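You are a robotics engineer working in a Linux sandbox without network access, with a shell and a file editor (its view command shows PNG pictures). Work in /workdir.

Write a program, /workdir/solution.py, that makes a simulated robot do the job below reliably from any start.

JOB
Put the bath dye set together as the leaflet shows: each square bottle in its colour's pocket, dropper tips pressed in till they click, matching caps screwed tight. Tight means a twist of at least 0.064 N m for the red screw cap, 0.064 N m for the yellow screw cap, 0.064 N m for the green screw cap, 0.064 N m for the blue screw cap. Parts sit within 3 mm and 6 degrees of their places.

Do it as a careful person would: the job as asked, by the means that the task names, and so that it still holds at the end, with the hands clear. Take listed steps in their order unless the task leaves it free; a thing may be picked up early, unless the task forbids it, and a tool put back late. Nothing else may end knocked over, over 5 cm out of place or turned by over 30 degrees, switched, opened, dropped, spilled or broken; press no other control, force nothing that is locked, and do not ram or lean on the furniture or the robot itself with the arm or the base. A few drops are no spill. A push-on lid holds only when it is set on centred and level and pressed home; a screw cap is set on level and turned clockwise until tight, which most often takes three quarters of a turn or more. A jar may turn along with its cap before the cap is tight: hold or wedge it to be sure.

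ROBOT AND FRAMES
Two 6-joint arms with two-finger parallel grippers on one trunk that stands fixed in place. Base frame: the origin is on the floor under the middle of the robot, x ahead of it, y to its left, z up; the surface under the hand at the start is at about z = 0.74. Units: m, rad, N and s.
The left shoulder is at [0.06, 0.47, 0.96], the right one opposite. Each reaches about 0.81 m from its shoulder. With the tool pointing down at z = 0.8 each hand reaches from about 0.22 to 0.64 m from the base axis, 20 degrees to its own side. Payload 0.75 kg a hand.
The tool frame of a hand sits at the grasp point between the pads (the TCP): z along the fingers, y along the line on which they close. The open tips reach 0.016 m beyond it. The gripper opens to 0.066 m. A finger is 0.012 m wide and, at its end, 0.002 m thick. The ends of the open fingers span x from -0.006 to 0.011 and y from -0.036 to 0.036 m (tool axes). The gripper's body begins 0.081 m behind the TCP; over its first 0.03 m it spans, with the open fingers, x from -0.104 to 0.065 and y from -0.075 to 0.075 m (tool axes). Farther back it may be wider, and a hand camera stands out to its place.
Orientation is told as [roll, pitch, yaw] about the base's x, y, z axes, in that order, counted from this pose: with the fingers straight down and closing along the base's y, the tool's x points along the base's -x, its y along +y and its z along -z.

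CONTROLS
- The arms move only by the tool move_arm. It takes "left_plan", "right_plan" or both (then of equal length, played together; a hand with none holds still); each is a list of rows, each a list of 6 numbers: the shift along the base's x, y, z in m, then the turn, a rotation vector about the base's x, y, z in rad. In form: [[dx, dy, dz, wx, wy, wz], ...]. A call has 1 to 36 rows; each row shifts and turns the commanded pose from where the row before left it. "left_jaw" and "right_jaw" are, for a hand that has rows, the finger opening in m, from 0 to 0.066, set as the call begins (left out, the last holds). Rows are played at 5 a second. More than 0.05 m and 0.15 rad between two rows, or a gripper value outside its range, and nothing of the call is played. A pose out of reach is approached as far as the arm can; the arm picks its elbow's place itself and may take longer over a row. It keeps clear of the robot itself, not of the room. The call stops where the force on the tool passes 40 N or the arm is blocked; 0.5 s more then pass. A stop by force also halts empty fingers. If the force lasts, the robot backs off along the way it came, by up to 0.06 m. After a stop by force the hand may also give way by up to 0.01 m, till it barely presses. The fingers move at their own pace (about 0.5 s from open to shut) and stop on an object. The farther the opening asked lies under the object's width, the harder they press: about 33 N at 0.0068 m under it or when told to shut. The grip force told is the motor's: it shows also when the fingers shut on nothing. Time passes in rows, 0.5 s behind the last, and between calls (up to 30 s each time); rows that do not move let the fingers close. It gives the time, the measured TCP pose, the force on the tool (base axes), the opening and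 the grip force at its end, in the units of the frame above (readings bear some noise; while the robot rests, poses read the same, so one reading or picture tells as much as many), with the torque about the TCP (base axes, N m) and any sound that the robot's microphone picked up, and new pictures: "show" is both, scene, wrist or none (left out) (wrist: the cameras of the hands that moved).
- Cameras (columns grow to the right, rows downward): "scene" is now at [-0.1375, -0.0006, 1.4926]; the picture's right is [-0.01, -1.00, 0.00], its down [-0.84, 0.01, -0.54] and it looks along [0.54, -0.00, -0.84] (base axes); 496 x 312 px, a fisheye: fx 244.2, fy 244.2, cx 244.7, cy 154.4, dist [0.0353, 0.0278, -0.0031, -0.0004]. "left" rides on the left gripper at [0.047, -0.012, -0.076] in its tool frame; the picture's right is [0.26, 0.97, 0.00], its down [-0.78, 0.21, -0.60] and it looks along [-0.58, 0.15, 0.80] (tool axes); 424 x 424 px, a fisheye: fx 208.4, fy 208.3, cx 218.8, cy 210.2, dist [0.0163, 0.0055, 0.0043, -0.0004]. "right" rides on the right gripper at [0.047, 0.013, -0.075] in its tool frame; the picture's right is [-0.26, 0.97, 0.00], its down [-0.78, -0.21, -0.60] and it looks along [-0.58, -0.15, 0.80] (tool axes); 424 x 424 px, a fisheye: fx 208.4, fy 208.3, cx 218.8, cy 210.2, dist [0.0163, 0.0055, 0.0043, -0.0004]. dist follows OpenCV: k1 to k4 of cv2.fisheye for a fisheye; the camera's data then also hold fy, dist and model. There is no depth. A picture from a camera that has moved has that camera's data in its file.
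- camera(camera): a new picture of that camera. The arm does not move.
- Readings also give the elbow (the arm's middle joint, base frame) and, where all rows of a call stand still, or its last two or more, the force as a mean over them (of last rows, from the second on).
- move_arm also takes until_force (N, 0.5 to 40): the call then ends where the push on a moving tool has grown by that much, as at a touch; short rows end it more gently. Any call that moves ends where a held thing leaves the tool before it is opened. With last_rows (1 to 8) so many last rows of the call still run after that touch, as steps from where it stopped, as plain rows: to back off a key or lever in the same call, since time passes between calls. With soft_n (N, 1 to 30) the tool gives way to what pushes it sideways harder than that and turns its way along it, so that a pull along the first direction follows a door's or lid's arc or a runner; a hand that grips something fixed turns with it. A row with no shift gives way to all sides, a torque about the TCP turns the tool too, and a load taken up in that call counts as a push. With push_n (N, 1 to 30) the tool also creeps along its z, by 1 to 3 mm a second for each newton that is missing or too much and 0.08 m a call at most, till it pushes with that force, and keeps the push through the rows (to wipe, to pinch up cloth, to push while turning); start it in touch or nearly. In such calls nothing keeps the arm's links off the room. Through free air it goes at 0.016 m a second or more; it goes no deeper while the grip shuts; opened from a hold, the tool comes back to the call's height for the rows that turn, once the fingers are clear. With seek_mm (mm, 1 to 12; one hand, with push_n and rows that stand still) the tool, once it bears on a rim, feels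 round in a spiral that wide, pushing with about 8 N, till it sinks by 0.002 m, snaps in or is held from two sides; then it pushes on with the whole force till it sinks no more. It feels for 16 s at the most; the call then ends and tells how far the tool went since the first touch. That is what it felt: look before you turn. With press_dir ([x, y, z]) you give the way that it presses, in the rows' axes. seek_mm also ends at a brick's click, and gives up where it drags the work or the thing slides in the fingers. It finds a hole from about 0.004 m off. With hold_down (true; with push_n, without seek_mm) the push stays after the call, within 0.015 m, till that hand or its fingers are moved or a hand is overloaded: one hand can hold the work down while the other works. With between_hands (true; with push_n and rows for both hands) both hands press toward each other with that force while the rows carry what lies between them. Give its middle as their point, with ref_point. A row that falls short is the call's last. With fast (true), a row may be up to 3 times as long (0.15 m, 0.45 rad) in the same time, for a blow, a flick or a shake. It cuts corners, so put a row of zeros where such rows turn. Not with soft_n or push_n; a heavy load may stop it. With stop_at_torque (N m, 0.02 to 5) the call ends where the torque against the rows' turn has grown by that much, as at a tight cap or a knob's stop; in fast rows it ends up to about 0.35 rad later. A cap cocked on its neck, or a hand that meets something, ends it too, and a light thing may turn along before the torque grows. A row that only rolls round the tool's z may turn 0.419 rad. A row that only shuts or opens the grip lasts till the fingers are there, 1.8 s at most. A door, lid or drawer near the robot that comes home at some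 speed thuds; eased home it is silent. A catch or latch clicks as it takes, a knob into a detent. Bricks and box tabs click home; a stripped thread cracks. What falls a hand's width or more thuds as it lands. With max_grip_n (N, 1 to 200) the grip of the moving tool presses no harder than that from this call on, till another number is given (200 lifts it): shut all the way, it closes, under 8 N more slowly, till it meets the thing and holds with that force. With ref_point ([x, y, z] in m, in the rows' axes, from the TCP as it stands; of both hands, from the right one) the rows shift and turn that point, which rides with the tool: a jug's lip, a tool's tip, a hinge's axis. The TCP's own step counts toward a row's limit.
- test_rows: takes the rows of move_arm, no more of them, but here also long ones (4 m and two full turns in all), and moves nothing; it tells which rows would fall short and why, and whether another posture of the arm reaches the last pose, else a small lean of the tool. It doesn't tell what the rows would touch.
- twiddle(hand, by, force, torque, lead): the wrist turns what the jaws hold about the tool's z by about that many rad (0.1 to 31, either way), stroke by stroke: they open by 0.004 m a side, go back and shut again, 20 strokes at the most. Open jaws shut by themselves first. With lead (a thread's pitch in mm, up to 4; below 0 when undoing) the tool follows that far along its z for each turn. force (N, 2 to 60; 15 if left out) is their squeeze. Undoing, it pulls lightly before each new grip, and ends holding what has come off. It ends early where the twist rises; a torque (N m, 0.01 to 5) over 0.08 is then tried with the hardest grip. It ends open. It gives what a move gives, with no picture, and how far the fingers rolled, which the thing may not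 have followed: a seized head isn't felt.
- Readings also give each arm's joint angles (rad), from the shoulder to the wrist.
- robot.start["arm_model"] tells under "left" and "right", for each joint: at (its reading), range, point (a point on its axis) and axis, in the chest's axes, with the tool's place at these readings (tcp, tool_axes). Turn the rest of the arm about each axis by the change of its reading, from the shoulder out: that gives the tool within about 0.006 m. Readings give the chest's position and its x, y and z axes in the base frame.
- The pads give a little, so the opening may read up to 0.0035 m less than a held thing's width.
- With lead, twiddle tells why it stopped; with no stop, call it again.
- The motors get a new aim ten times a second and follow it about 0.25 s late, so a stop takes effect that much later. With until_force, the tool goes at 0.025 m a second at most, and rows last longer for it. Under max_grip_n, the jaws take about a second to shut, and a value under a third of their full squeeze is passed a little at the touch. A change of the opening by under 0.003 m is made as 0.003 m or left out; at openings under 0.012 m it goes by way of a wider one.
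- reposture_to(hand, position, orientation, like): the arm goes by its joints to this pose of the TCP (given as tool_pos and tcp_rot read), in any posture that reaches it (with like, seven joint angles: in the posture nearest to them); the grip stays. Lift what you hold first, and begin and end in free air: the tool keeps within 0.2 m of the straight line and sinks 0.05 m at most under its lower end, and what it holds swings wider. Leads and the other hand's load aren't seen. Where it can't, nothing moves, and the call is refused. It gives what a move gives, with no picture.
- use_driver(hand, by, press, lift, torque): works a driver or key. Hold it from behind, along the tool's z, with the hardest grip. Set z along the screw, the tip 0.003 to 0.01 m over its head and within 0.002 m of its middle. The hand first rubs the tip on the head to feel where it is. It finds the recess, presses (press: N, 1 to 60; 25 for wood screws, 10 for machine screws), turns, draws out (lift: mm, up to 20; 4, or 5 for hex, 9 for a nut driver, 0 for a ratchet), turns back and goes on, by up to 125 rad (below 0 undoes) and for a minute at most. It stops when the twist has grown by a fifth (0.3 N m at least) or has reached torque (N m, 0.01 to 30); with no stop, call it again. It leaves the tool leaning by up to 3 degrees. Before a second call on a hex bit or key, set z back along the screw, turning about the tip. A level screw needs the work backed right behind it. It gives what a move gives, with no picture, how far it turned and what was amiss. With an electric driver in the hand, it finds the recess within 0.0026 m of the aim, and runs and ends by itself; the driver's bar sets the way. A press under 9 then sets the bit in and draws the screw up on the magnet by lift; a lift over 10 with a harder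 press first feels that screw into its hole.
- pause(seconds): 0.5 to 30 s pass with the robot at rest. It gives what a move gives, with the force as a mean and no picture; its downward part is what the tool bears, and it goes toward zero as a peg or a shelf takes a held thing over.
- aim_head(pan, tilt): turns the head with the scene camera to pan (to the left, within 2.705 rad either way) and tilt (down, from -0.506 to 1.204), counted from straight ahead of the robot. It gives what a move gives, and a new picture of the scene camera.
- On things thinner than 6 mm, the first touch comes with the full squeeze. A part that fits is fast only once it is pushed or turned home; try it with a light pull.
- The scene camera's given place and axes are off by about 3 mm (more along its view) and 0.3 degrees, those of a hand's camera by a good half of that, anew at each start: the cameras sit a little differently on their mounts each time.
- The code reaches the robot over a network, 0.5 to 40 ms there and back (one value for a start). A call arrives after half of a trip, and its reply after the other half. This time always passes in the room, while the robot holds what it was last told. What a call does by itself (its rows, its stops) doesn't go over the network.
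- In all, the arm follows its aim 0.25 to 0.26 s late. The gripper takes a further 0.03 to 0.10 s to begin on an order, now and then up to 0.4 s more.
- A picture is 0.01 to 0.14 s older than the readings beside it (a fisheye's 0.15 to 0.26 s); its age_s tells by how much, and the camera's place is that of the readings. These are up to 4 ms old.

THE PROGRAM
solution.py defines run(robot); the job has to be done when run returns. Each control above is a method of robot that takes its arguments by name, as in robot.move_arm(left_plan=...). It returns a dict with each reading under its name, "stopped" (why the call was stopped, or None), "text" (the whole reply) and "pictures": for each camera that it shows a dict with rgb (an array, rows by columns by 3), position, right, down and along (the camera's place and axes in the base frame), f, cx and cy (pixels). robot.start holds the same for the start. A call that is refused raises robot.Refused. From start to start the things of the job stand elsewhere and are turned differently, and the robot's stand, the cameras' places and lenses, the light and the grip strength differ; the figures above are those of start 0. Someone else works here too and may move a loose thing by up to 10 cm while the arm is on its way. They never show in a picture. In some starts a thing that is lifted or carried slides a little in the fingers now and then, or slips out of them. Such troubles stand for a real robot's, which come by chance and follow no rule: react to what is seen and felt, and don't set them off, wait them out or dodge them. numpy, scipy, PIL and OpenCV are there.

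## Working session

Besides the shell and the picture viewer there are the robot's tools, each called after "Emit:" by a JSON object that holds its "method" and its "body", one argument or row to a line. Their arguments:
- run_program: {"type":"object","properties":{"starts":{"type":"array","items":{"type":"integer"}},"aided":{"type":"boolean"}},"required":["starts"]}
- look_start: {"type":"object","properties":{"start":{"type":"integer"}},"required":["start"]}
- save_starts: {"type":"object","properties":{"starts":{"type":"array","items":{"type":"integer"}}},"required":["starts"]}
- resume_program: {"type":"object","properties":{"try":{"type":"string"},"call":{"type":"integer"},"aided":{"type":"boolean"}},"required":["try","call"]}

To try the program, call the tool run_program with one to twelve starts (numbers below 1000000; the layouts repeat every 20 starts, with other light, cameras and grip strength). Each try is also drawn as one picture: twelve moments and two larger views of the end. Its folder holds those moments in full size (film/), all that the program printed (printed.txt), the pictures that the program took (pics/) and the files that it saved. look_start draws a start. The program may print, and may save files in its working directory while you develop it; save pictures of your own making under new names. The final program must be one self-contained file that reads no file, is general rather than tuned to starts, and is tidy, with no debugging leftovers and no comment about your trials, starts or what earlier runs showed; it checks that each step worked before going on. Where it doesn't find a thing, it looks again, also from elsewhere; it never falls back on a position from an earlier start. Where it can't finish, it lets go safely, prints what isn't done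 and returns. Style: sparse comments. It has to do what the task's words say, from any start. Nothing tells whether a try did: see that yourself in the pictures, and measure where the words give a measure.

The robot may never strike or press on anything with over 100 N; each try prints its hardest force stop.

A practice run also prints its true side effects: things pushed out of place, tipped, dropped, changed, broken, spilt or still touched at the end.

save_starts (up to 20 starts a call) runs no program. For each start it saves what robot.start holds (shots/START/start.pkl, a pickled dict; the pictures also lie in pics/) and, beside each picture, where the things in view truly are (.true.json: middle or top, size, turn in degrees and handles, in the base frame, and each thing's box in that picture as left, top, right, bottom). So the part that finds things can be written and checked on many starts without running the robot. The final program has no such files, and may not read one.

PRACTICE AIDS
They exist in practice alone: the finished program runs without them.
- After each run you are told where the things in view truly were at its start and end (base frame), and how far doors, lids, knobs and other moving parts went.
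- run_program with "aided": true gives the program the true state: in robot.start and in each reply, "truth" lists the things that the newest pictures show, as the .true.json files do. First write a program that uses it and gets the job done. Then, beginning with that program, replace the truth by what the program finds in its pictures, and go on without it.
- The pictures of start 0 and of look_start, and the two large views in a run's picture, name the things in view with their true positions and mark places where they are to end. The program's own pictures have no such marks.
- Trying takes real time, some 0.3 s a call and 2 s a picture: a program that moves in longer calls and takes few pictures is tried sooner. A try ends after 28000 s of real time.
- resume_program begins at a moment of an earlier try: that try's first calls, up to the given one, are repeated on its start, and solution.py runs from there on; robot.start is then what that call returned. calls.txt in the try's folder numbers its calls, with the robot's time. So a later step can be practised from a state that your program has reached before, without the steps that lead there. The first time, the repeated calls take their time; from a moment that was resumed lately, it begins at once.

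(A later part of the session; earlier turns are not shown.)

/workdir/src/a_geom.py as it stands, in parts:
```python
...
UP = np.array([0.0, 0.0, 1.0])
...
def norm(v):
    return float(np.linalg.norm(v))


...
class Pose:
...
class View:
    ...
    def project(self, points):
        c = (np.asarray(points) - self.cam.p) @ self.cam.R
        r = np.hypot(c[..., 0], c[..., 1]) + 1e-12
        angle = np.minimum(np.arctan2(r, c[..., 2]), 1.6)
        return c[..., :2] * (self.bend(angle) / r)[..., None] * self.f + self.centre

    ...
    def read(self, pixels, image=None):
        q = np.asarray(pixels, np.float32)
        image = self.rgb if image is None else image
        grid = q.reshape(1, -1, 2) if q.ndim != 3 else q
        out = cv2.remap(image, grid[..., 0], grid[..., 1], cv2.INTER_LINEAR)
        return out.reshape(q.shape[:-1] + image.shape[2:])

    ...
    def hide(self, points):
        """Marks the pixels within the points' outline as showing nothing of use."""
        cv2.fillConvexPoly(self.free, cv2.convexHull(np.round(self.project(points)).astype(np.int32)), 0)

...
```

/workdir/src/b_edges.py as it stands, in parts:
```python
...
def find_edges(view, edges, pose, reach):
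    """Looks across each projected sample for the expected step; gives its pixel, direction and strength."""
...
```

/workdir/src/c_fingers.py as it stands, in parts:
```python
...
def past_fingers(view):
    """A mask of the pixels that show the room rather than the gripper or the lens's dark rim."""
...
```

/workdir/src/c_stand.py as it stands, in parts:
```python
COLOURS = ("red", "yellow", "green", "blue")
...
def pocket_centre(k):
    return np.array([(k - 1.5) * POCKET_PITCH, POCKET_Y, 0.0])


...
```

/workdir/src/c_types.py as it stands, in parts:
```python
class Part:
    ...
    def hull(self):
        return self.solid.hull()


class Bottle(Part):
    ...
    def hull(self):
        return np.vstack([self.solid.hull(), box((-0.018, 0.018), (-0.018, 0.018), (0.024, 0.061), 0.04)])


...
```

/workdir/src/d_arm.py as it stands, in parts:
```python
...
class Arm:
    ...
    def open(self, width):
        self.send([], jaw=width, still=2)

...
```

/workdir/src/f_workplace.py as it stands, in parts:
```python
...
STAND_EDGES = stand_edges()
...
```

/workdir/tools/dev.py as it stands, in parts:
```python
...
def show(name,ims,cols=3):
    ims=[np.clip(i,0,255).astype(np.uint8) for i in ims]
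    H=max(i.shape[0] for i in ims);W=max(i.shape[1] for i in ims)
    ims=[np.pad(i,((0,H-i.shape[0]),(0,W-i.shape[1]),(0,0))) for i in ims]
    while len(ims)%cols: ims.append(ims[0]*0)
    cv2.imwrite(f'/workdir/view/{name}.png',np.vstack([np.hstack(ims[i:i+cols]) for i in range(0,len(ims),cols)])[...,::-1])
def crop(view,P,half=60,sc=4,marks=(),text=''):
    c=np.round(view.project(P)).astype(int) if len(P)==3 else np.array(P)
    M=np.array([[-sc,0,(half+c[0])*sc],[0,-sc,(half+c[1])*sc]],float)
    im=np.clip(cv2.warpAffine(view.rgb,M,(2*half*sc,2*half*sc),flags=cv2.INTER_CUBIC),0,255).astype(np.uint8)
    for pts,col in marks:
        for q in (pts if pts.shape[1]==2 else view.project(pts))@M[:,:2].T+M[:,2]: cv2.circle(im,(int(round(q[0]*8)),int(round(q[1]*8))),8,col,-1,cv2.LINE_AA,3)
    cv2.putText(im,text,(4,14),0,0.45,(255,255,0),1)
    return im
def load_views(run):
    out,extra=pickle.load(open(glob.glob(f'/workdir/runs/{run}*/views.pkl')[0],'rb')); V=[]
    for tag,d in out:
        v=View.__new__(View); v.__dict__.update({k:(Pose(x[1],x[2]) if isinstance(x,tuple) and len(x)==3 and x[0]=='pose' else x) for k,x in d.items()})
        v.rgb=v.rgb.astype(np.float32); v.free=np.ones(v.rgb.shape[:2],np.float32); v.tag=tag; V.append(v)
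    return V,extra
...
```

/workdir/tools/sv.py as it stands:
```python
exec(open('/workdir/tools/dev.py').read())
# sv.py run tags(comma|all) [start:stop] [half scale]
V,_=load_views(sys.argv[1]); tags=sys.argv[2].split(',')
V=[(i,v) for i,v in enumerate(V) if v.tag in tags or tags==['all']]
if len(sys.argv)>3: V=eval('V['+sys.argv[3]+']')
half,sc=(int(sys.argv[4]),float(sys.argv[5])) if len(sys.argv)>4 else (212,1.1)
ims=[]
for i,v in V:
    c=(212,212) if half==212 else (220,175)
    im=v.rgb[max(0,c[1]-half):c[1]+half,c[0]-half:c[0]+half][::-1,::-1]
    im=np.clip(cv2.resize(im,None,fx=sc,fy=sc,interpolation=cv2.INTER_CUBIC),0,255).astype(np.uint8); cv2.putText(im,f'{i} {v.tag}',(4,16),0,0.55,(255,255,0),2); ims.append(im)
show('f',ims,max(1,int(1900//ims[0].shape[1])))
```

```bash
cd /workdir && sed -n '76,230p' runs/023_start7/printed.txt | cut -c1-200
```

```text
[441 499.7]    v11 fit sight_stand 165/214 at [337.37 -31.29 778.27] moved [ 0.4  -3.49  0.6 ] [-0.22  0.25  0.03]
[445 502.9]    settled right p [344.45   0.6  863.2 ] err [ 0.42  0.96 -0.27] [ 0.38 -0.21  0.11] F [2.5, 2.8, 1.7] Mz 0.02 gap 11.7 g 24.3
[447 504.3]       bear 0 right p [342.29  -1.91 857.21] err [-1.58 -1.45 -0.11] [-0.45  0.45 -0.32] F [-0.9, -1.1, 2.1] Mz 0.01 gap 11.7 g 24.2 q5 -2.09
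[448 505.1]       bear 0 right p [343.26  -0.08 854.86] err [-0.61  0.38  0.54] [ 0.    0.1  -0.43] F [3.5, 3.3, 11.6] Mz -0.02 gap 11.7 g 23.9 q5 -2.09
[449 505.8]       bear 0 right p [343.55   0.33 854.58] err [-0.32  0.79  3.26] [ 0.12 -0.08 -0.43] F [3.4, 4.0, 14.4] Mz 0.0 gap 11.7 g 23.7 q5 -2.08
[449 505.8]    lowered left 9.3 right p [343.55   0.33 854.58] err [-0.32  0.79  9.31] [ 0.12 -0.08 -0.43] F [3.4, 4.0, 14.4] Mz 0.0 gap 11.7 g 23.7
[450 506.6]       bear 8 right p [342.86  -0.26 854.59] err [-1.06  0.17  0.01] [-0.11 -0.18 -0.42] F [-0.1, -0.8, 10.1] Mz 0.01 gap 11.7 g 24.5 q5 -2.08
[451 507.3]       bear 11 right p [342.45  -0.46 853.99] err [-1.46 -0.03 -0.6 ] [-0.11 -0.18 -0.42] F [-0.7, -0.9, 12.7] Mz 0.05 gap 11.7 g 23.6 q5 -2.08
[452 508.2]       bear 14 right p [341.75  -0.45 852.89] err [-2.16 -0.02 -1.1 ] [-0.11 -0.18 -0.35] F [1.5, 1.8, 18.1] Mz 0.03 gap 11.7 g 23.8 q5 -2.08
[453 508.9]       bear 17 right p [341.85  -0.65 852.9 ] err [-2.06 -0.21  0.01] [-0.17 -0.29 -0.35] F [2.3, 3.6, 19.5] Mz 0.04 gap 11.7 g 24.1 q5 -2.08
[454 509.7]       bear 20 right p [341.75  -0.64 852.7 ] err [-2.16 -0.21 -0.2 ] [-0.17 -0.29 -0.35] F [1.5, 5.3, 23.3] Mz 0.01 gap 11.7 g 24.2 q5 -2.08
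[455 510.4]       bear 23 right p [341.75  -0.64 852.61] err [-2.17 -0.21 -0.09] [-0.06 -0.41 -0.23] F [4.3, 7.7, 26.9] Mz 0.02 gap 11.7 g 24.1 q5 -2.08
[456 511.4]       bear 26 right p [341.25  -1.24 852.72] err [-2.66 -0.8   0.1 ] [-0.06 -0.47 -0.11] F [0.9, 3.3, 30.1] Mz 0.04 gap 11.7 g 23.4 q5 -2.08
[457 512.1]       bear 29 right p [341.25  -1.23 852.73] err [-2.67 -0.79  0.01] [-0.06 -0.58 -0.11] F [0.9, 5.4, 28.4] Mz 0.02 gap 11.7 g 23.6 q5 -2.08
[459 514.8]    settled right p [344.17  -0.73 865.95] err [ 0.12 -0.38  0.48] [ 0.1   0.2  -0.13] F [0.8, 0.9, -2.7] Mz 0.03 gap 11.7 g 23.9
[461 515.9]    v12 fit sight_load 16/38 at [347.29  -0.64 850.02] moved [-0.22  0.02  0.65] [ 0.   -0.01  0.  ]
[461 515.9]       held [ 3.16 -0.25 16.8 ] [-0.01 -0.2   0.  ] | [([0.345, -0.001, 0.855], 6)]
[461 515.9]    v12 fit sight_stand 164/208 at [337.91 -27.34 778.87] moved [0.55 3.95 0.6 ] [ 0.29  0.31 -0.06]
[465 519.2]    settled right p [346.04   3.79 862.76] err [ 0.74  0.65 -0.77] [ 0.04 -0.12 -0.03] F [-6.3, -8.8, -1.8] Mz -0.02 gap 11.7 g 24.6
[467 520.7]       bear 0 right p [346.44   2.99 860.96] err [ 1.41 -0.14  3.12] [ 0.32 -0.13 -0.02] F [0.4, 0.7, -1.6] Mz -0.01 gap 11.6 g 22.8 q5 -2.10
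[468 521.5]       bear 0 right p [346.44   3.08 862.15] err [ 1.41 -0.05  7.3 ] [ 0.33 -0.01 -0.09] F [1.8, 3.2, 0.1] Mz 0.03 gap 11.6 g 23.8 q5 -2.10
[469 522.2]       bear 0 right p [347.42   4.2  862.19] err [ 2.39  1.07 10.34] [ 0.61 -0.31 -0.09] F [3.6, 5.9, 0.5] Mz 0.02 gap 11.6 g 24.0 q5 -2.10
[470 523.0]       bear 0 right p [347.81   5.21 861.91] err [ 2.78  2.08 13.06] [ 0.89 -0.43 -0.09] F [3.1, 4.3, 1.6] Mz 0.02 gap 11.6 g 24.3 q5 -2.10
[471 523.7]       bear 0 right p [348.39   6.52 861.84] err [ 3.36  3.39 15.99] [ 1.23 -0.67 -0.09] F [3.4, 5.5, 1.8] Mz 0.01 gap 11.6 g 23.9 q5 -2.10
[472 524.5]       bear 0 right p [348.58   6.83 861.45] err [ 3.55  3.7  16.12] [ 1.28 -0.78 -0.09] F [2.7, 4.8, 1.7] Mz 0.02 gap 11.6 g 23.1 q5 -2.10
[472 524.5]    lowered left 16.1 right p [348.58   6.83 861.45] err [ 3.55  3.7  16.12] [ 1.28 -0.78 -0.09] F [2.7, 4.8, 1.7] Mz 0.02 gap 11.6 g 23.1
[475 527.1]    settled right p [343.95   2.27 863.02] err [ 0.13 -0.96 -2.54] [-0.18  0.23 -0.03] F [6.4, 8.4, -0.5] Mz -0.03 gap 11.6 g 23.7
[477 528.1]    v13 fit sight_load 28/38 at [347.02   1.91 846.91] moved [ 0.05 -0.15  0.74] [-0.  -0.1  0. ]
[477 528.1]       held [ 3.21 -0.1  16.06] [-0.01 -0.1   0.  ] | [([0.344, 0.001, 0.851], 5)]
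[477 528.1]    v13 fit sight_stand 151/186 at [337.83 -27.13 779.03] moved [-0.08  0.21  0.16] [ 0.08  0.04 -0.04]
[481 531.3]    settled right p [343.25   2.87 861.7 ] err [-0.53 -0.6  -1.32] [-0.32  0.2   0.19] F [-0.3, 0.7, -3.2] Mz -0.04 gap 11.7 g 23.7
[483 533.0]       bear 0 right p [343.63   3.18 861.84] err [ 0.13 -0.31  3.12] [ 0.25 -0.1  -0.04] F [1.8, 2.9, -0.5] Mz 0.03 gap 11.7 g 24.4 q5 -2.09
[484 533.8]       bear 0 right p [344.91   3.99 861.98] err [1.42 0.51 6.25] [ 0.64 -0.39 -0.04] F [3.9, 6.8, -0.9] Mz 0.0 gap 11.7 g 23.8 q5 -2.09
[485 534.5]       bear 0 right p [345.5    5.21 861.71] err [2.   1.72 8.98] [ 0.93 -0.57 -0.1 ] F [4.7, 7.7, 1.2] Mz 0.04 gap 11.7 g 23.9 q5 -2.09
[486 535.2]       bear 0 right p [345.79   5.01 860.21] err [ 2.3   1.52 10.49] [ 1.04 -0.63 -0.09] F [0.9, 2.7, -0.5] Mz 0.01 gap 11.7 g 23.9 q5 -2.09
[487 536.0]       bear 0 right p [346.18   5.82 860.04] err [ 2.68  2.33 13.31] [ 1.32 -0.81 -0.09] F [3.2, 6.0, 1.1] Mz 0.01 gap 11.7 g 24.4 q5 -2.09
[488 536.8]       bear 0 right p [346.18   5.73 858.44] err [ 2.68  2.24 13.61] [ 1.32 -0.81 -0.08] F [3.2, 4.8, 0.7] Mz -0.03 gap 11.7 g 24.1 q5 -2.09
[488 536.8]    lowered left 13.6 right p [346.18   5.73 858.44] err [ 2.68  2.24 13.61] [ 1.32 -0.81 -0.08] F [3.2, 4.8, 0.7] Mz -0.03 gap 11.7 g 24.1
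[489 538.1]    settled right p [347.34   3.97 864.93] err [ 0.54  0.68 -0.04] [ 0.13  0.01 -0.13] F [-6.3, -9.7, -0.7] Mz -0.03 gap 11.6 g 24.2
[491 539.1]    v14 fit sight_load 30/39 at [350.49   3.75 849.24] moved [ 0.09 -0.12  0.23] [ 0.01 -0.03 -0.  ]
[491 539.1]       held [ 3.31  0.01 15.83] [-0.   -0.07  0.  ] | [([0.348, 0.003, 0.853], 5)]
[491 539.1]    v14 fit sight_stand 147/181 at [338.57 -26.67 779.73] moved [0.74 0.46 0.71] [ 0.01  0.19 -0.02]
[492 540.1]    settled right p [347.34   3.75 864.61] err [-0.37 -0.09  1.18] [ 0.07  0.02 -0.11] F [1.2, 2.1, 2.3] Mz -0.04 gap 11.7 g 23.8
[494 541.6]       bear 0 right p [348.26   2.87 859.51] err [ 0.88 -0.99  0.27] [-0.17  0.03  0.2 ] F [1.9, 1.5, 2.4] Mz -0.03 gap 11.6 g 23.3 q5 -2.11
[495 542.3]       bear 0 right p [348.45   3.38 855.61] err [ 1.07 -0.48 -0.62] [-0.17  0.03  0.22] F [0.5, 1.0, 2.1] Mz 0.05 gap 11.6 g 23.5 q5 -2.11
[496 543.1]       bear 0 right p [348.74   3.89 853.61] err [1.36 0.03 0.38] [-0.06  0.03  0.22] F [0.2, 1.6, 6.0] Mz 0.02 gap 11.6 g 24.0 q5 -2.11
[497 543.8]       bear 0 right p [349.23   4.7  853.63] err [1.85 0.84 3.39] [ 0.11 -0.09  0.16] F [2.1, 2.4, 14.1] Mz 0.01 gap 11.7 g 24.3 q5 -2.10
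[497 543.8]    lowered left 8.4 right p [349.23   4.7  853.63] err [1.85 0.84 8.39] [ 0.11 -0.09  0.16] F [2.1, 2.4, 14.1] Mz 0.01 gap 11.7 g 24.3
[498 544.6]       bear 8 right p [349.33   4.7  853.63] err [1.86 0.84 0.  ] [ 0.11 -0.09  0.16] F [2.3, 5.1, 17.0] Mz 0.0 gap 11.7 g 23.9 q5 -2.10
[499 545.3]       bear 11 right p [349.14   3.89 853.42] err [ 1.67  0.04 -0.2 ] [ 0.11 -0.09  0.16] F [4.3, 6.9, 18.5] Mz 0.0 gap 11.7 g 24.1 q5 -2.11
[500 546.0]       bear 14 right p [349.34   3.69 853.32] err [ 1.87 -0.16 -0.1 ] [ 0.11 -0.09  0.16] F [4.3, 7.8, 19.5] Mz -0.01 gap 11.7 g 24.2 q5 -2.11
[501 546.8]       bear 17 right p [349.45   3.39 853.41] err [ 1.98 -0.47  0.09] [-0.    0.03  0.1 ] F [-2.5, -3.9, 17.0] Mz 0.0 gap 11.7 g 24.4 q5 -2.11
[502 547.5]       bear 20 right p [349.54   3.39 853.32] err [ 2.07 -0.46 -0.09] [ 0.05 -0.09  0.11] F [3.2, 3.1, 20.4] Mz -0.01 gap 11.7 g 24.1 q5 -2.11
[503 548.3]       bear 23 right p [349.55   3.19 853.22] err [ 2.08 -0.66 -0.1 ] [-0.06 -0.08  0.11] F [-1.7, -1.7, 19.0] Mz 0.03 gap 11.7 g 23.7 q5 -2.11
[504 549.0]       bear 26 right p [349.75   3.1  853.13] err [ 2.28 -0.75 -0.09] [-0.18 -0.2   0.11] F [-0.5, -1.7, 22.5] Mz 0.0 gap 11.7 g 24.0 q5 -2.10
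[505 549.8]       bear 29 right p [350.14   3.22 852.96] err [ 2.67 -0.64 -0.17] [-0.07 -0.43  0.12] F [5.0, 9.6, 30.5] Mz 0.02 gap 11.7 g 24.2 q5 -2.10
[507 552.5]    settled right p [345.34   3.34 866.59] err [-0.82  0.9   1.13] [ 0.24  0.19 -0.05] F [-0.6, -2.2, -2.9] Mz 0.03 gap 11.6 g 23.9
[509 553.5]    v15 fit sight_load 15/39 at [348.57   4.04 851.73] moved [ 0.03 -0.   -0.29] [-0.    0.03  0.  ]
[509 553.5]       held [ 3.31  0.01 15.83] [-0.   -0.07  0.  ] | [([0.346, 0.003, 0.857], 1)]
[509 553.5]    v15 fit sight_stand 153/196 at [338.23 -26.55 779.6 ] moved [-0.34  0.12 -0.13] [ 0.05 -0.01  0.03]
[511 555.4]    settled right p [345.65   2.96 863.92] err [-0.12  0.47  0.57] [-0.11 -0.08  0.28] F [-1.6, -3.3, -2.6] Mz -0.01 gap 11.6 g 24.1
[513 557.0]       bear 0 right p [345.26   1.44 859.37] err [-0.17 -1.08 -1.38] [-0.02  0.32 -0.33] F [5.5, 9.5, 0.1] Mz 0.0 gap 11.6 g 23.8 q5 -2.10
[514 557.8]       bear 0 right p [345.36   1.15 858.27] err [-0.07 -1.38  0.52] [-0.02  0.32 -0.32] F [5.7, 9.2, -0.6] Mz 0.03 gap 11.6 g 24.3 q5 -2.10
[515 558.5]       bear 0 right p [345.94   2.35 857.99] err [ 0.51 -0.17  3.25] [ 0.43  0.14 -0.33] F [4.7, 7.5, 0.1] Mz 0.01 gap 11.6 g 24.0 q5 -2.10
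[516 559.2]       bear 0 right p [345.95   1.26 854.58] err [ 0.52 -1.26  2.84] [ 0.32  0.2  -0.37] F [4.3, 7.4, 0.6] Mz 0.0 gap 11.6 g 24.7 q5 -2.10
[517 560.0]       bear 0 right p [345.75   1.07 853.4 ] err [ 0.32 -1.46  4.65] [ 0.37  0.09 -0.36] F [3.7, 7.2, 0.3] Mz 0.01 gap 11.6 g 23.5 q5 -2.10
[518 560.7]       bear 0 right p [346.14   1.17 853.11] err [ 0.71 -1.35  7.36] [ 0.6   0.02 -0.36] F [5.5, 7.3, 5.4] Mz -0.01 gap 11.6 g 23.8 q5 -2.10
[518 560.7]    lowered left 8.0 right p [346.14   1.17 853.11] err [ 0.71 -1.35  7.96] [ 0.6   0.02 -0.36] F [5.5, 7.3, 5.4] Mz -0.01 gap 11.6 g 23.8
[519 561.5]       bear 8 right p [344.88  -1.55 853.05] err [-0.64 -4.07 -0.06] [-0.19  0.45 -0.4 ] F [-1.9, -4.1, -1.6] Mz 0.02 gap 11.6 g 23.9 q5 -2.10
[520 562.2]       bear 11 right p [345.08  -1.65 852.86] err [-0.44 -4.16 -0.19] [-0.19  0.33 -0.4 ] F [3.7, 5.1, 4.2] Mz 0.0 gap 11.6 g 24.0 q5 -2.10
[521 563.0]       bear 14 right p [345.08  -1.74 852.77] err [-0.44 -4.26 -0.09] [-0.08  0.22 -0.4 ] F [4.0, 6.6, 9.0] Mz 0.01 gap 11.6 g 23.9 q5 -2.10
[522 563.7]       bear 17 right p [345.07  -1.83 852.69] err [-0.45 -4.34 -0.08] [-0.08  0.05 -0.39] F [3.5, 6.3, 11.1] Mz 0.02 gap 11.6 g 23.9 q5 -2.10
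[523 564.5]       bear 20 right p [345.07  -1.93 852.71] err [-0.45 -4.44  0.01] [ 0.03 -0.07 -0.39] F [4.2, 7.0, 12.1] Mz 0.04 gap 11.6 g 24.2 q5 -2.10
[524 565.2]       bear 23 right p [344.87  -2.23 852.91] err [-0.65 -4.74  0.2 ] [ 0.08 -0.07 -0.28] F [6.4, 10.9, 12.8] Mz 0.04 gap 11.6 g 24.3 q5 -2.10
[525 566.0]       bear 26 right p [345.07  -2.42 852.92] err [-0.45 -4.93  0.01] [ 0.02 -0.19 -0.27] F [5.4, 9.6, 14.9] Mz 0.03 gap 11.6 g 23.5 q5 -2.10
[526 566.7]       bear 29 right p [344.68  -3.13 853.  ] err [-0.84 -5.64  0.08] [-0.2  -0.07 -0.27] F [2.0, 6.1, 15.4] Mz 0.01 gap 11.6 g 23.7 q5 -2.10
[529 569.8]    settled right p [346.24   4.25 864.89] err [ 0.26 -1.23 -0.46] [-0.21  0.2  -0.13] F [-5.8, -10.0, -0.6] Mz -0.01 gap 11.6 g 24.0
[531 570.8]    v16 fit sight_load 23/38 at [350.18   4.02 847.61] moved [ 0.46 -0.19 -1.48] [ 0. -0. -0.]
[531 570.8]       held [ 3.82  0.16 17.3 ] [ 0.   -0.07  0.  ] | [([0.347, 0.004, 0.854], 1)]
[531 570.8]    v16 fit sight_stand 149/186 at [338.65 -26.86 779.55] moved [ 0.42 -0.31 -0.04] [-0.05  0.04  0.05]
[533 572.7]    settled right p [345.94   5.07 865.61] err [ 0.01 -0.37  0.86] [-0.28 -0.06  0.11] F [2.5, 2.8, -2.0] Mz -0.02 gap 11.6 g 23.8
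[535 574.2]       bear 0 right p [344.23   4.98 860.8 ] err [-1.35 -0.48 -1.49] [-0.16  0.05  0.13] F [7.2, 9.9, -0.4] Mz 0.0 gap 11.6 g 23.8 q5 -2.10
[536 574.9]       bear 0 right p [343.93   4.88 858.8 ] err [-1.65 -0.58 -0.49] [-0.04  0.05  0.14] F [6.3, 9.8, -0.1] Mz 0.0 gap 11.6 g 23.6 q5 -2.10
[537 575.7]       bear 0 right p [344.12   5.69 859.01] err [-1.46  0.23  2.72] [ 0.13 -0.07  0.13] F [4.3, 5.0, -0.2] Mz 0.0 gap 11.6 g 24.3 q5 -2.10
[538 576.4]       bear 0 right p [343.81   5.5  856.12] err [-1.76  0.04  2.83] [ 0.24 -0.12  0.14] F [4.9, 8.1, -0.5] Mz 0.0 gap 11.6 g 24.1 q5 -2.10
[539 577.1]       bear 0 right p [344.1    6.   855.83] err [-1.47  0.54  5.54] [ 0.47 -0.18  0.14] F [4.2, 6.6, -1.1] Mz -0.01 gap 11.6 g 23.9 q5 -2.10
[540 577.9]       bear 0 right p [344.49   6.82 854.96] err [-1.09  1.36  7.67] [ 0.64 -0.42  0.14] F [4.8, 6.9, 0.4] Mz -0.02 gap 11.6 g 23.8 q5 -2.10
[541 578.7]       bear 0 right p [344.59   7.01 854.86] err [-0.99  1.55  8.31] [ 0.75 -0.42  0.14] F [4.0, 6.4, 0.4] Mz 0.01 gap 11.6 g 23.9 q5 -2.10
[541 578.7]    lowered left 8.3 right p [344.59   7.01 854.86] err [-0.99  1.55  8.31] [ 0.75 -0.42  0.14] F [4.0, 6.4, 0.4] Mz 0.01 gap 11.6 g 23.9
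[542 579.4]       bear 8 right p [342.44   3.19 854.19] err [-3.24 -2.26 -0.67] [-0.26  0.06  0.17] F [-1.6, -2.4, -1.0] Mz -0.05 gap 11.6 g 24.0 q5 -2.10
[543 580.1]       bear 11 right p [342.54   3.09 854.19] err [-3.13 -2.36 -0.  ] [-0.32  0.06  0.17] F [0.2, 0.1, 2.1] Mz 0.0 gap 11.6 g 23.9 q5 -2.10
[544 581.0]       bear 14 right p [342.74   3.1  852.8 ] err [-2.94 -2.36 -1.39] [-0.27  0.01  0.17] F [-1.0, -2.2, 3.4] Mz 0.03 gap 11.6 g 24.2 q5 -2.10
[545 581.7]       bear 17 right p [342.05   2.   851.09] err [-3.63 -3.46 -1.71] [-0.43  0.07  0.19] F [1.3, 0.9, 1.9] Mz 0.01 gap 11.6 g 23.6 q5 -2.10
[546 582.5]       bear 20 right p [342.46   1.32 848.49] err [-3.21 -4.14 -2.59] [-0.89 -0.03  0.21] F [-1.0, -2.3, 1.2] Mz 0.01 gap 11.6 g 23.4 q5 -2.10
[547 583.2]       bear 23 right p [342.56   1.13 846.19] err [-3.11 -4.33 -2.3 ] [-0.89 -0.03  0.22] F [-1.4, -1.8, 4.7] Mz -0.01 gap 11.6 g 24.3 q5 -2.10
[548 584.0]       bear 26 right p [342.55   1.63 845.9 ] err [-3.12 -3.83 -0.29] [-0.72 -0.09  0.21] F [-1.8, -2.6, 12.3] Mz 0.02 gap 11.6 g 24.2 q5 -2.10
[549 584.7]       bear 29 right p [342.15   1.63 845.7 ] err [-3.52 -3.82 -0.2 ] [-0.72 -0.09  0.33] F [-4.0, -6.3, 12.8] Mz 0.0 gap 11.6 g 23.7 q5 -2.10
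[551 587.2]    settled right p [342.73   3.85 866.8 ] err [-0.15 -0.28 -0.01] [ 0.13  0.05 -0.  ] F [-4.8, -6.0, 0.5] Mz -0.02 gap 11.6 g 23.9
[553 588.3]    v17 fit sight_load 23/38 at [346.24   2.97 848.4 ] moved [ 0.06 -0.1  -0.01] [-0.   -0.02 -0.  ]
[553 588.3]       held [ 3.88  0.26 17.3 ] [ 0.   -0.04  0.  ] | [([0.343, 0.003, 0.855], 1)]
[553 588.3]    v17 fit sight_stand 154/205 at [337.86 -27.55 778.66] moved [-0.78 -0.7  -0.89] [-0.05 -0.07  0.01]
[557 591.5]    settled right p [342.65   2.75 861.37] err [ 0.75 -0.86 -2.53] [-0.1   0.28  0.02] F [3.7, 6.0, -2.5] Mz 0.0 gap 11.6 g 24.3
[559 593.0]       bear 0 right p [340.91   5.09 858.93] err [-0.66  1.48  0.34] [ 0.31 -0.18  0.02] F [5.2, 9.3, -0.4] Mz 0.0 gap 11.6 g 23.9 q5 -2.09
[560 593.8]       bear 0 right p [341.5    5.11 857.25] err [-0.06  1.5   1.66] [ 0.3  -0.36  0.03] F [4.9, 8.8, -0.5] Mz -0.01 gap 11.6 g 24.0 q5 -2.09
[561 594.5]       bear 0 right p [341.     4.52 854.35] err [-0.56  0.9   1.76] [ 0.42 -0.35  0.05] F [5.4, 7.8, 0.1] Mz 0.02 gap 11.6 g 23.7 q5 -2.09
[562 595.3]       bear 0 right p [341.49   5.12 854.27] err [-0.07  1.51  4.67] [ 0.59 -0.47  0.05] F [4.0, 6.6, 0.6] Mz 0.02 gap 11.6 g 23.9 q5 -2.09
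[563 596.0]       bear 0 right p [341.78   5.94 853.39] err [0.21 2.33 6.8 ] [ 0.82 -0.71  0.05] F [3.8, 6.8, 0.3] Mz 0.03 gap 11.6 g 23.8 q5 -2.09
[564 596.8]       bear 0 right p [341.68   5.84 853.29] err [0.11 2.23 7.59] [ 0.82 -0.71  0.05] F [3.7, 5.8, 0.5] Mz 0.01 gap 11.6 g 23.9 q5 -2.09
[564 596.8]    lowered left 7.6 right p [341.68   5.84 853.29] err [0.11 2.23 7.59] [ 0.82 -0.71  0.05] F [3.7, 5.8, 0.5] Mz 0.01 gap 11.6 g 23.9
[565 597.6]       bear 8 right p [340.32   3.12 853.04] err [-1.34 -0.5  -0.26] [ 0.14 -0.29  0.06] F [1.1, 2.5, -0.4] Mz 0.02 gap 11.6 g 24.0 q5 -2.09
[566 598.4]       bear 11 right p [339.93   2.02 851.43] err [-1.73 -1.59 -1.6 ] [-0.09 -0.28  0.08] F [3.6, 5.2, 1.1] Mz -0.01 gap 11.6 g 24.1 q5 -2.09
[567 599.1]       bear 14 right p [340.33   1.64 851.16] err [-1.32 -1.97 -0.27] [-0.27 -0.56  0.08] F [2.1, 3.8, 1.4] Mz 0.01 gap 11.6 g 24.0 q5 -2.09
[568 600.1]       bear 17 right p [340.04   0.75 849.16] err [-1.62 -2.87 -2.  ] [-0.38 -0.56  0.1 ] F [1.1, 1.2, 0.6] Mz 0.01 gap 11.6 g 23.7 q5 -2.09
[569 600.8]       bear 20 right p [339.64   0.64 846.73] err [-2.01 -2.97 -2.43] [-0.6  -0.32  0.1 ] F [-2.8, -4.6, 2.2] Mz -0.03 gap 11.6 g 24.3 q5 -2.09
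[570 601.5]       bear 23 right p [340.53   0.86 845.86] err [-1.12 -2.76 -0.87] [-0.38 -0.56  0.11] F [2.7, 3.4, 8.9] Mz 0.03 gap 11.6 g 24.4 q5 -2.09
[571 602.3] move_arm TEXT heard: snap
[571 602.3]       bear 26 right p [340.83   0.97 844.87] err [-0.83 -2.64 -0.99] [-0.32 -0.67 -0.  ] F [3.1, 5.9, 12.6] Mz 0.0 gap 11.6 g 24.3 q5 -2.09
[573 604.4]    open right p [341.42   2.07 847.29] F [0.7, 1.5, 1.2] Mz 0.01 gap 26.6 g 0.0
[574 606.0] SNAP dropper tip of the green bottle
[574 606.0] == pick right dropper tip of the green bottle [ 338.96 -386.06  754.8 ] yaw 0.0
[577 611.3]       scan dropper tip green 0.018 [(0.91, [339.0, -385.0])]
[577 611.3]    v18 fit sight 89/100 at [ 338.95 -385.39  757.96] moved [-0.01 -0.16  3.16] [-0.01 -0.04 -0.  ]
[577 611.3]       in tool [41.99  0.58 72.24] dropper tip [0.345, 0.062, 0.834] y87 t0; dropper tip [0.334, -0.385, 0.764] y-90 t0; dropper tip [0.334, -0.441, 0.764] y-91 t0
[578 613.1]    settled right p [ 336.91 -384.91  804.79] err [1.36 0.49 0.83] [ 0.34 -0.16  0.05] F [-4.8, -1.0, 1.6] Mz 0.05 gap 31.6 g 0.1
[580 614.1]       scan dropper tip green 0.005 [(0.76, [338.0, -385.0])]
[580 614.1]    v19 fit sight 83/101 at [ 339.38 -385.58  759.06] moved [ 0.43 -0.18  1.11] [-0.12 -0.09  0.  ]
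[580 614.1]       in tool [ 1.15  0.96 45.54] 
[582 616.4]    settled right p [ 335.7  -385.24  778.39] err [-0.28  0.34 -0.17] [-0.16 -0.03  0.25] F [1.2, 0.0, 2.6] Mz 0.01 gap 31.6 g 0.0
[583 618.0]    shut right p [ 335.6  -385.22  778.1 ] F [2.6, -0.4, 12.5] Mz 0.0 gap 11.7 g 23.4
[584 619.5] == place right dropper tip of the green bottle [ 339.38 -385.58  759.06] yaw -180.0
[587 624.5]    v20 fit sight_load 21/41 at [339.45 -62.67 851.08] moved [-0.16  0.21  0.64] [-0.    0.07 -0.  ]
[587 624.5]       held [ 3.48 -0.19 18.69] [-0.01 -0.07 -0.  ] | [([0.336, -0.063, 0.855], 2)]
[587 624.5]    v20 fit sight_stand 179/244 at [337.3  -32.18 778.07] moved [-0.57 -4.62 -0.59] [-0.03  0.05  0.07]
[588 625.7]    settled right p [342.03 -62.67 867.89] err [0.92 0.83 1.17] [ 0.23 -0.17  0.07] F [5.6, 7.1, 0.0] Mz -0.05 gap 11.7 g 23.9
[590 626.8]    v21 fit sight_load 36/41 at [344.95 -62.9  848.87] moved [-0.29 -0.09 -0.27] [-0.    0.08  0.  ]
[590 626.8]       held [ 3.2  -0.08 18.97] [-0.01 -0.15  0.  ] | [([0.342, -0.064, 0.853], 1)]
[590 626.8]    v21 fit sight_stand 138/186 at [338.19 -29.38 779.44] moved [0.89 2.8  1.37] [ 0.09  0.08 -0.03]
[593 629.4]    settled right p [342.02 -61.16 866.68] err [-0.31 -0.4   0.37] [ 0.04 -0.05 -0.18] F [-4.9, -6.5, 0.0] Mz 0.0 gap 11.7 g 23.6
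[595 630.9]       bear 0 right p [343.98 -59.03 863.41] err [2.03 1.71 2.04] [ 0.43 -0.29  0.1 ] F [-1.1, -1.5, 1.3] Mz -0.03 gap 11.7 g 23.9 q5 -2.17
[596 631.6]       bear 0 right p [344.56 -57.91 862.14] err [2.6  2.83 3.77] [ 0.71 -0.47  0.1 ] F [0.6, 1.0, 1.4] Mz 0.0 gap 11.7 g 24.2 q5 -2.17
[597 632.4]       bear 0 right p [344.56 -57.9  857.62] err [2.6  2.84 2.25] [ 0.54 -0.34  0.18] F [-1.3, -2.1, 0.9] Mz 0.0 gap 11.7 g 24.7 q5 -2.17
[598 633.1]       bear 0 right p [345.53 -56.77 856.75] err [3.58 3.96 4.38] [ 0.83 -0.58  0.12] F [1.4, 2.1, 1.9] Mz -0.01 gap 11.7 g 24.0 q5 -2.17
[599 633.8]       bear 0 right p [345.92 -56.26 856.27] err [3.97 4.48 6.9 ] [ 0.94 -0.75  0.23] F [1.7, 1.3, 12.5] Mz -0.01 gap 11.7 g 24.1 q5 -2.17
[599 633.8]    lowered left 8.2 right p [345.92 -56.26 856.27] err [3.97 4.48 8.16] [ 0.94 -0.75  0.23] F [1.7, 1.3, 12.5] Mz -0.01 gap 11.7 g 24.1
[600 634.6]       bear 8 right p [345.62 -56.46 856.17] err [ 3.57  4.28 -0.11] [ 0.94 -0.69  0.24] F [2.3, 2.7, 10.8] Mz 0.01 gap 11.7 g 24.0 q5 -2.17
[601 635.3]       bear 11 right p [345.44 -57.06 856.06] err [ 3.38  3.68 -0.1 ] [ 0.71 -0.69  0.24] F [2.0, 3.4, 11.7] Mz 0.0 gap 11.7 g 24.2 q5 -2.17
[602 636.1]       bear 14 right p [345.34 -57.16 855.96] err [ 3.28  3.58 -0.1 ] [ 0.71 -0.69  0.24] F [3.5, 6.1, 15.3] Mz 0.01 gap 11.7 g 23.6 q5 -2.17
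[603 636.8]       bear 17 right p [345.13 -57.45 855.88] err [ 3.08  3.29 -0.09] [ 0.71 -0.8   0.25] F [3.1, 6.0, 16.6] Mz 0.03 gap 11.7 g 23.9 q5 -2.17
[604 637.6]       bear 20 right p [345.04 -57.75 855.87] err [ 2.98  2.99 -0.  ] [ 0.6  -0.8   0.25] F [1.2, 3.0, 17.0] Mz 0.02 gap 11.7 g 24.6 q5 -2.17
[605 638.3]       bear 23 right p [344.95 -57.86 855.86] err [ 2.89  2.88 -0.02] [ 0.59 -0.63  0.36] F [0.1, 1.8, 17.2] Mz -0.04 gap 11.7 g 24.2 q5 -2.17
[606 639.0]       bear 26 right p [344.95 -57.96 855.75] err [ 2.89  2.78 -0.1 ] [ 0.59 -0.63  0.36] F [0.3, 3.0, 18.9] Mz -0.02 gap 11.7 g 24.2 q5 -2.17
[607 639.8]       bear 29 right p [344.64 -58.05 855.27] err [ 2.59  2.69 -0.49] [ 0.54 -0.74  0.48] F [2.7, 5.3, 19.8] Mz -0.01 gap 11.7 g 24.0 q5 -2.17
[608 641.4]    settled right p [342.22 -60.87 868.88] err [-0.14 -0.12  0.57] [0.03 0.   0.21] F [-0.8, -1.3, -3.5] Mz 0.04 gap 11.7 g 23.5
[610 642.4]    v22 fit sight_load 24/44 at [345.6  -60.71 848.62] moved [ 0.41 -0.17 -2.03] [ 0.01 -0.03 -0.  ]
[610 642.4]       held [ 3.66  0.06 20.99] [-0.   -0.12  0.  ] | [([0.342, -0.061, 0.856], 0)]
```

```bash
cd /workdir && python3 tools/sv.py 023 place 0:12 75 3.1
```

```text
(no output)
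```

View /workdir/view/f.png

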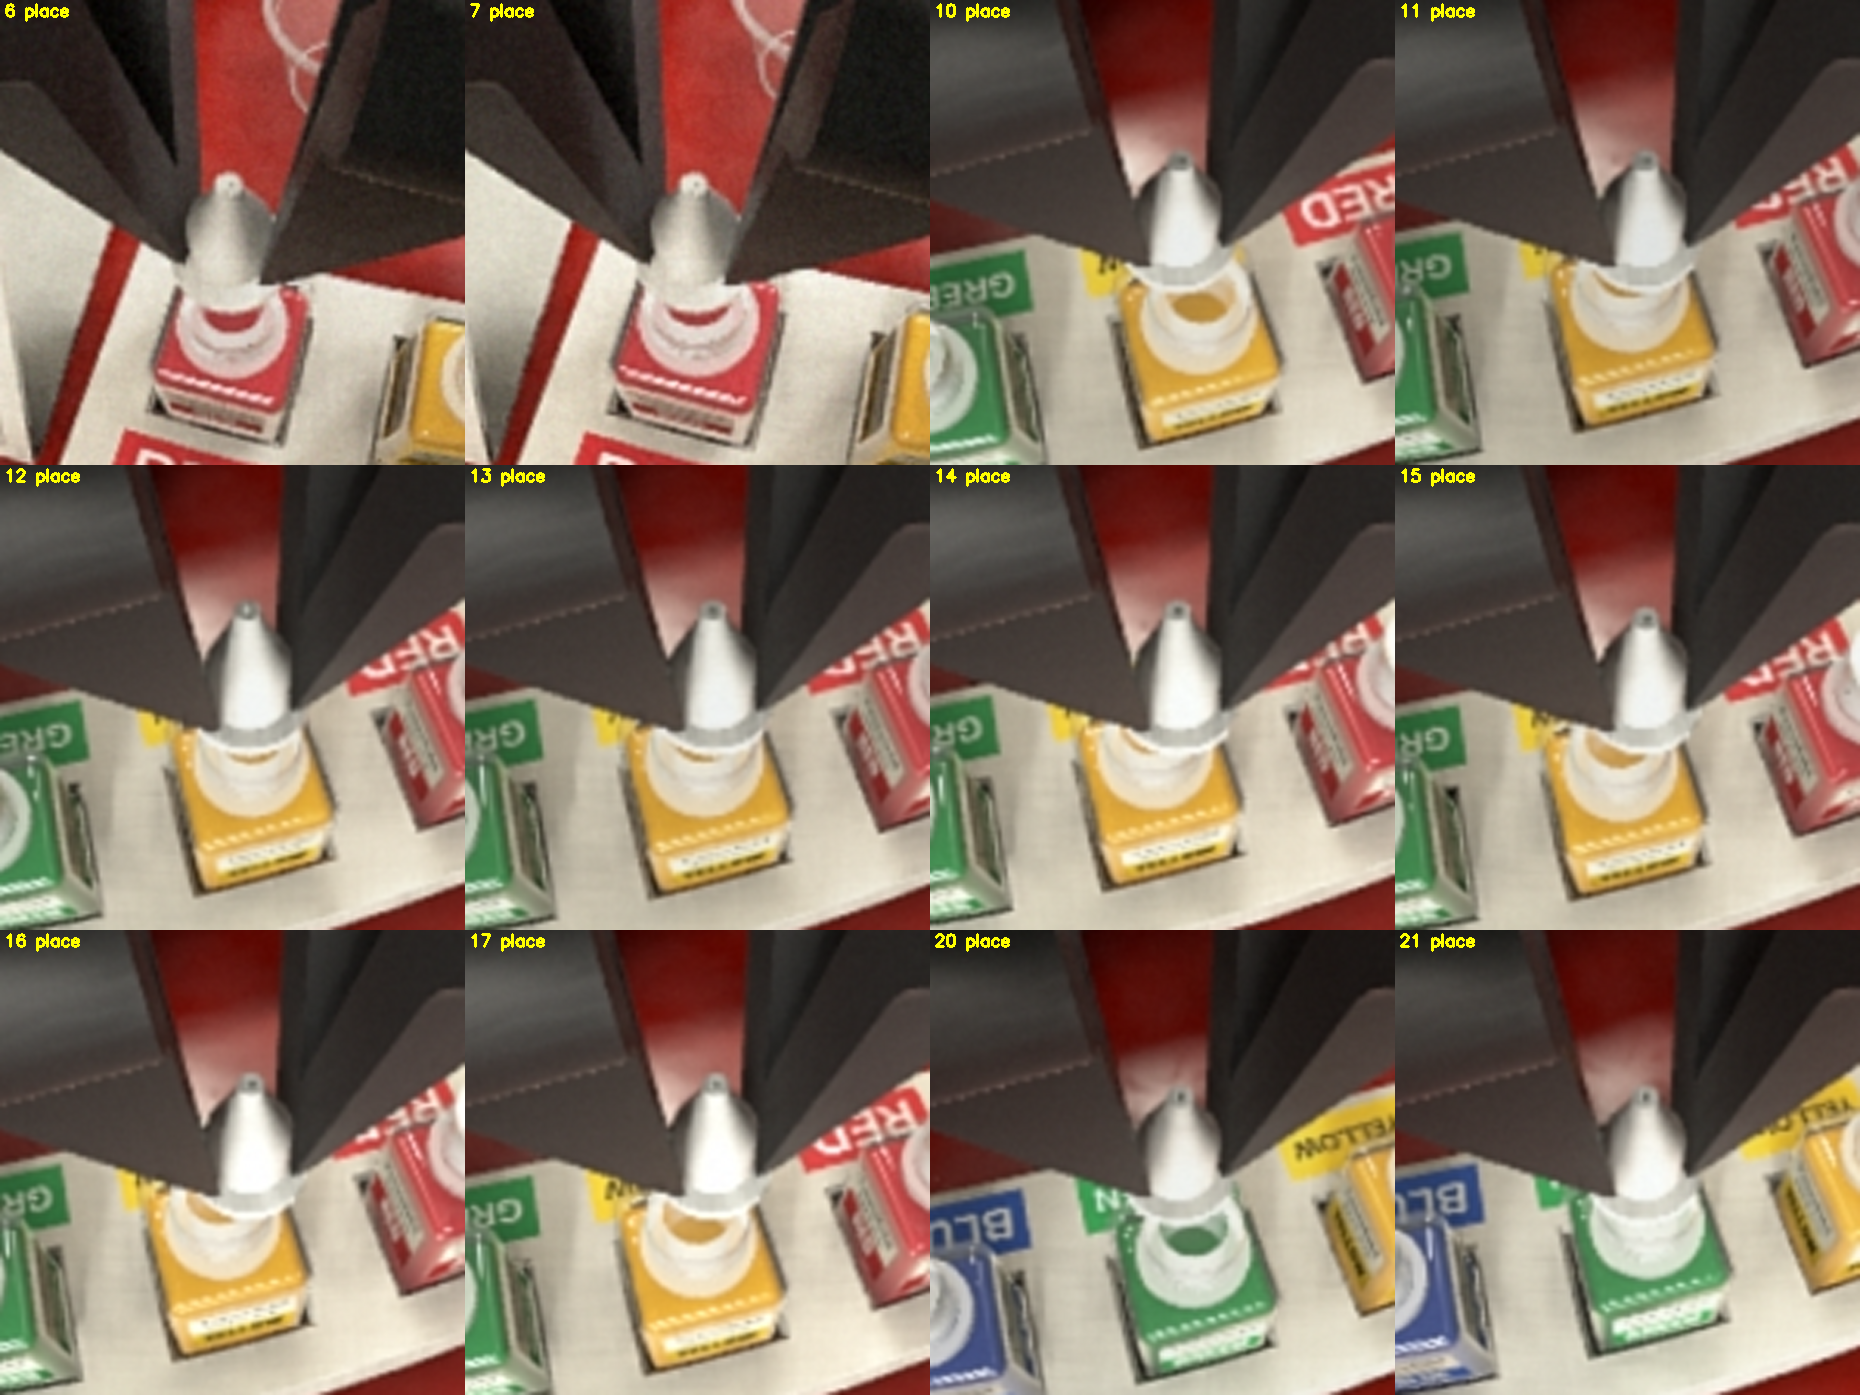

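```bash
cd /workdir && cat > tools/k12.py <<'EOF'
exec(open('/workdir/tools/dev.py').read())
V,_=load_views(sys.argv[1]); ims=[]
for i in map(int,sys.argv[2:]):
    v=V[i]; f=[f for f in v.fits if f[0]=='stand'][-1]; P=Pose(f[1],f[2])
    v.free=past_fingers(v)
    for k,c in enumerate(COLOURS): b=Bottle(c); v.hide((Pose(f[3],f[4])@Pose(pocket_centre(k)+b.seat*UP))(b.hull()))
    found,across,strength,seen=find_edges(v,STAND_EDGES,P,2)
    at=v.project(P(STAND_EDGES.point)); good=seen&(strength>5)&(np.linalg.norm(found-at,axis=1)<0.8)
    ims.append(crop(v,(212,190),190,2.4*1 if 0 else 2,[(at[good],(0,255,0)),(at[seen&~good],(255,0,255))],str(i)))
show('f',ims,2)
EOF
python3 tools/k12.py 023 10 11 12 21
```

```text
(no output)
```

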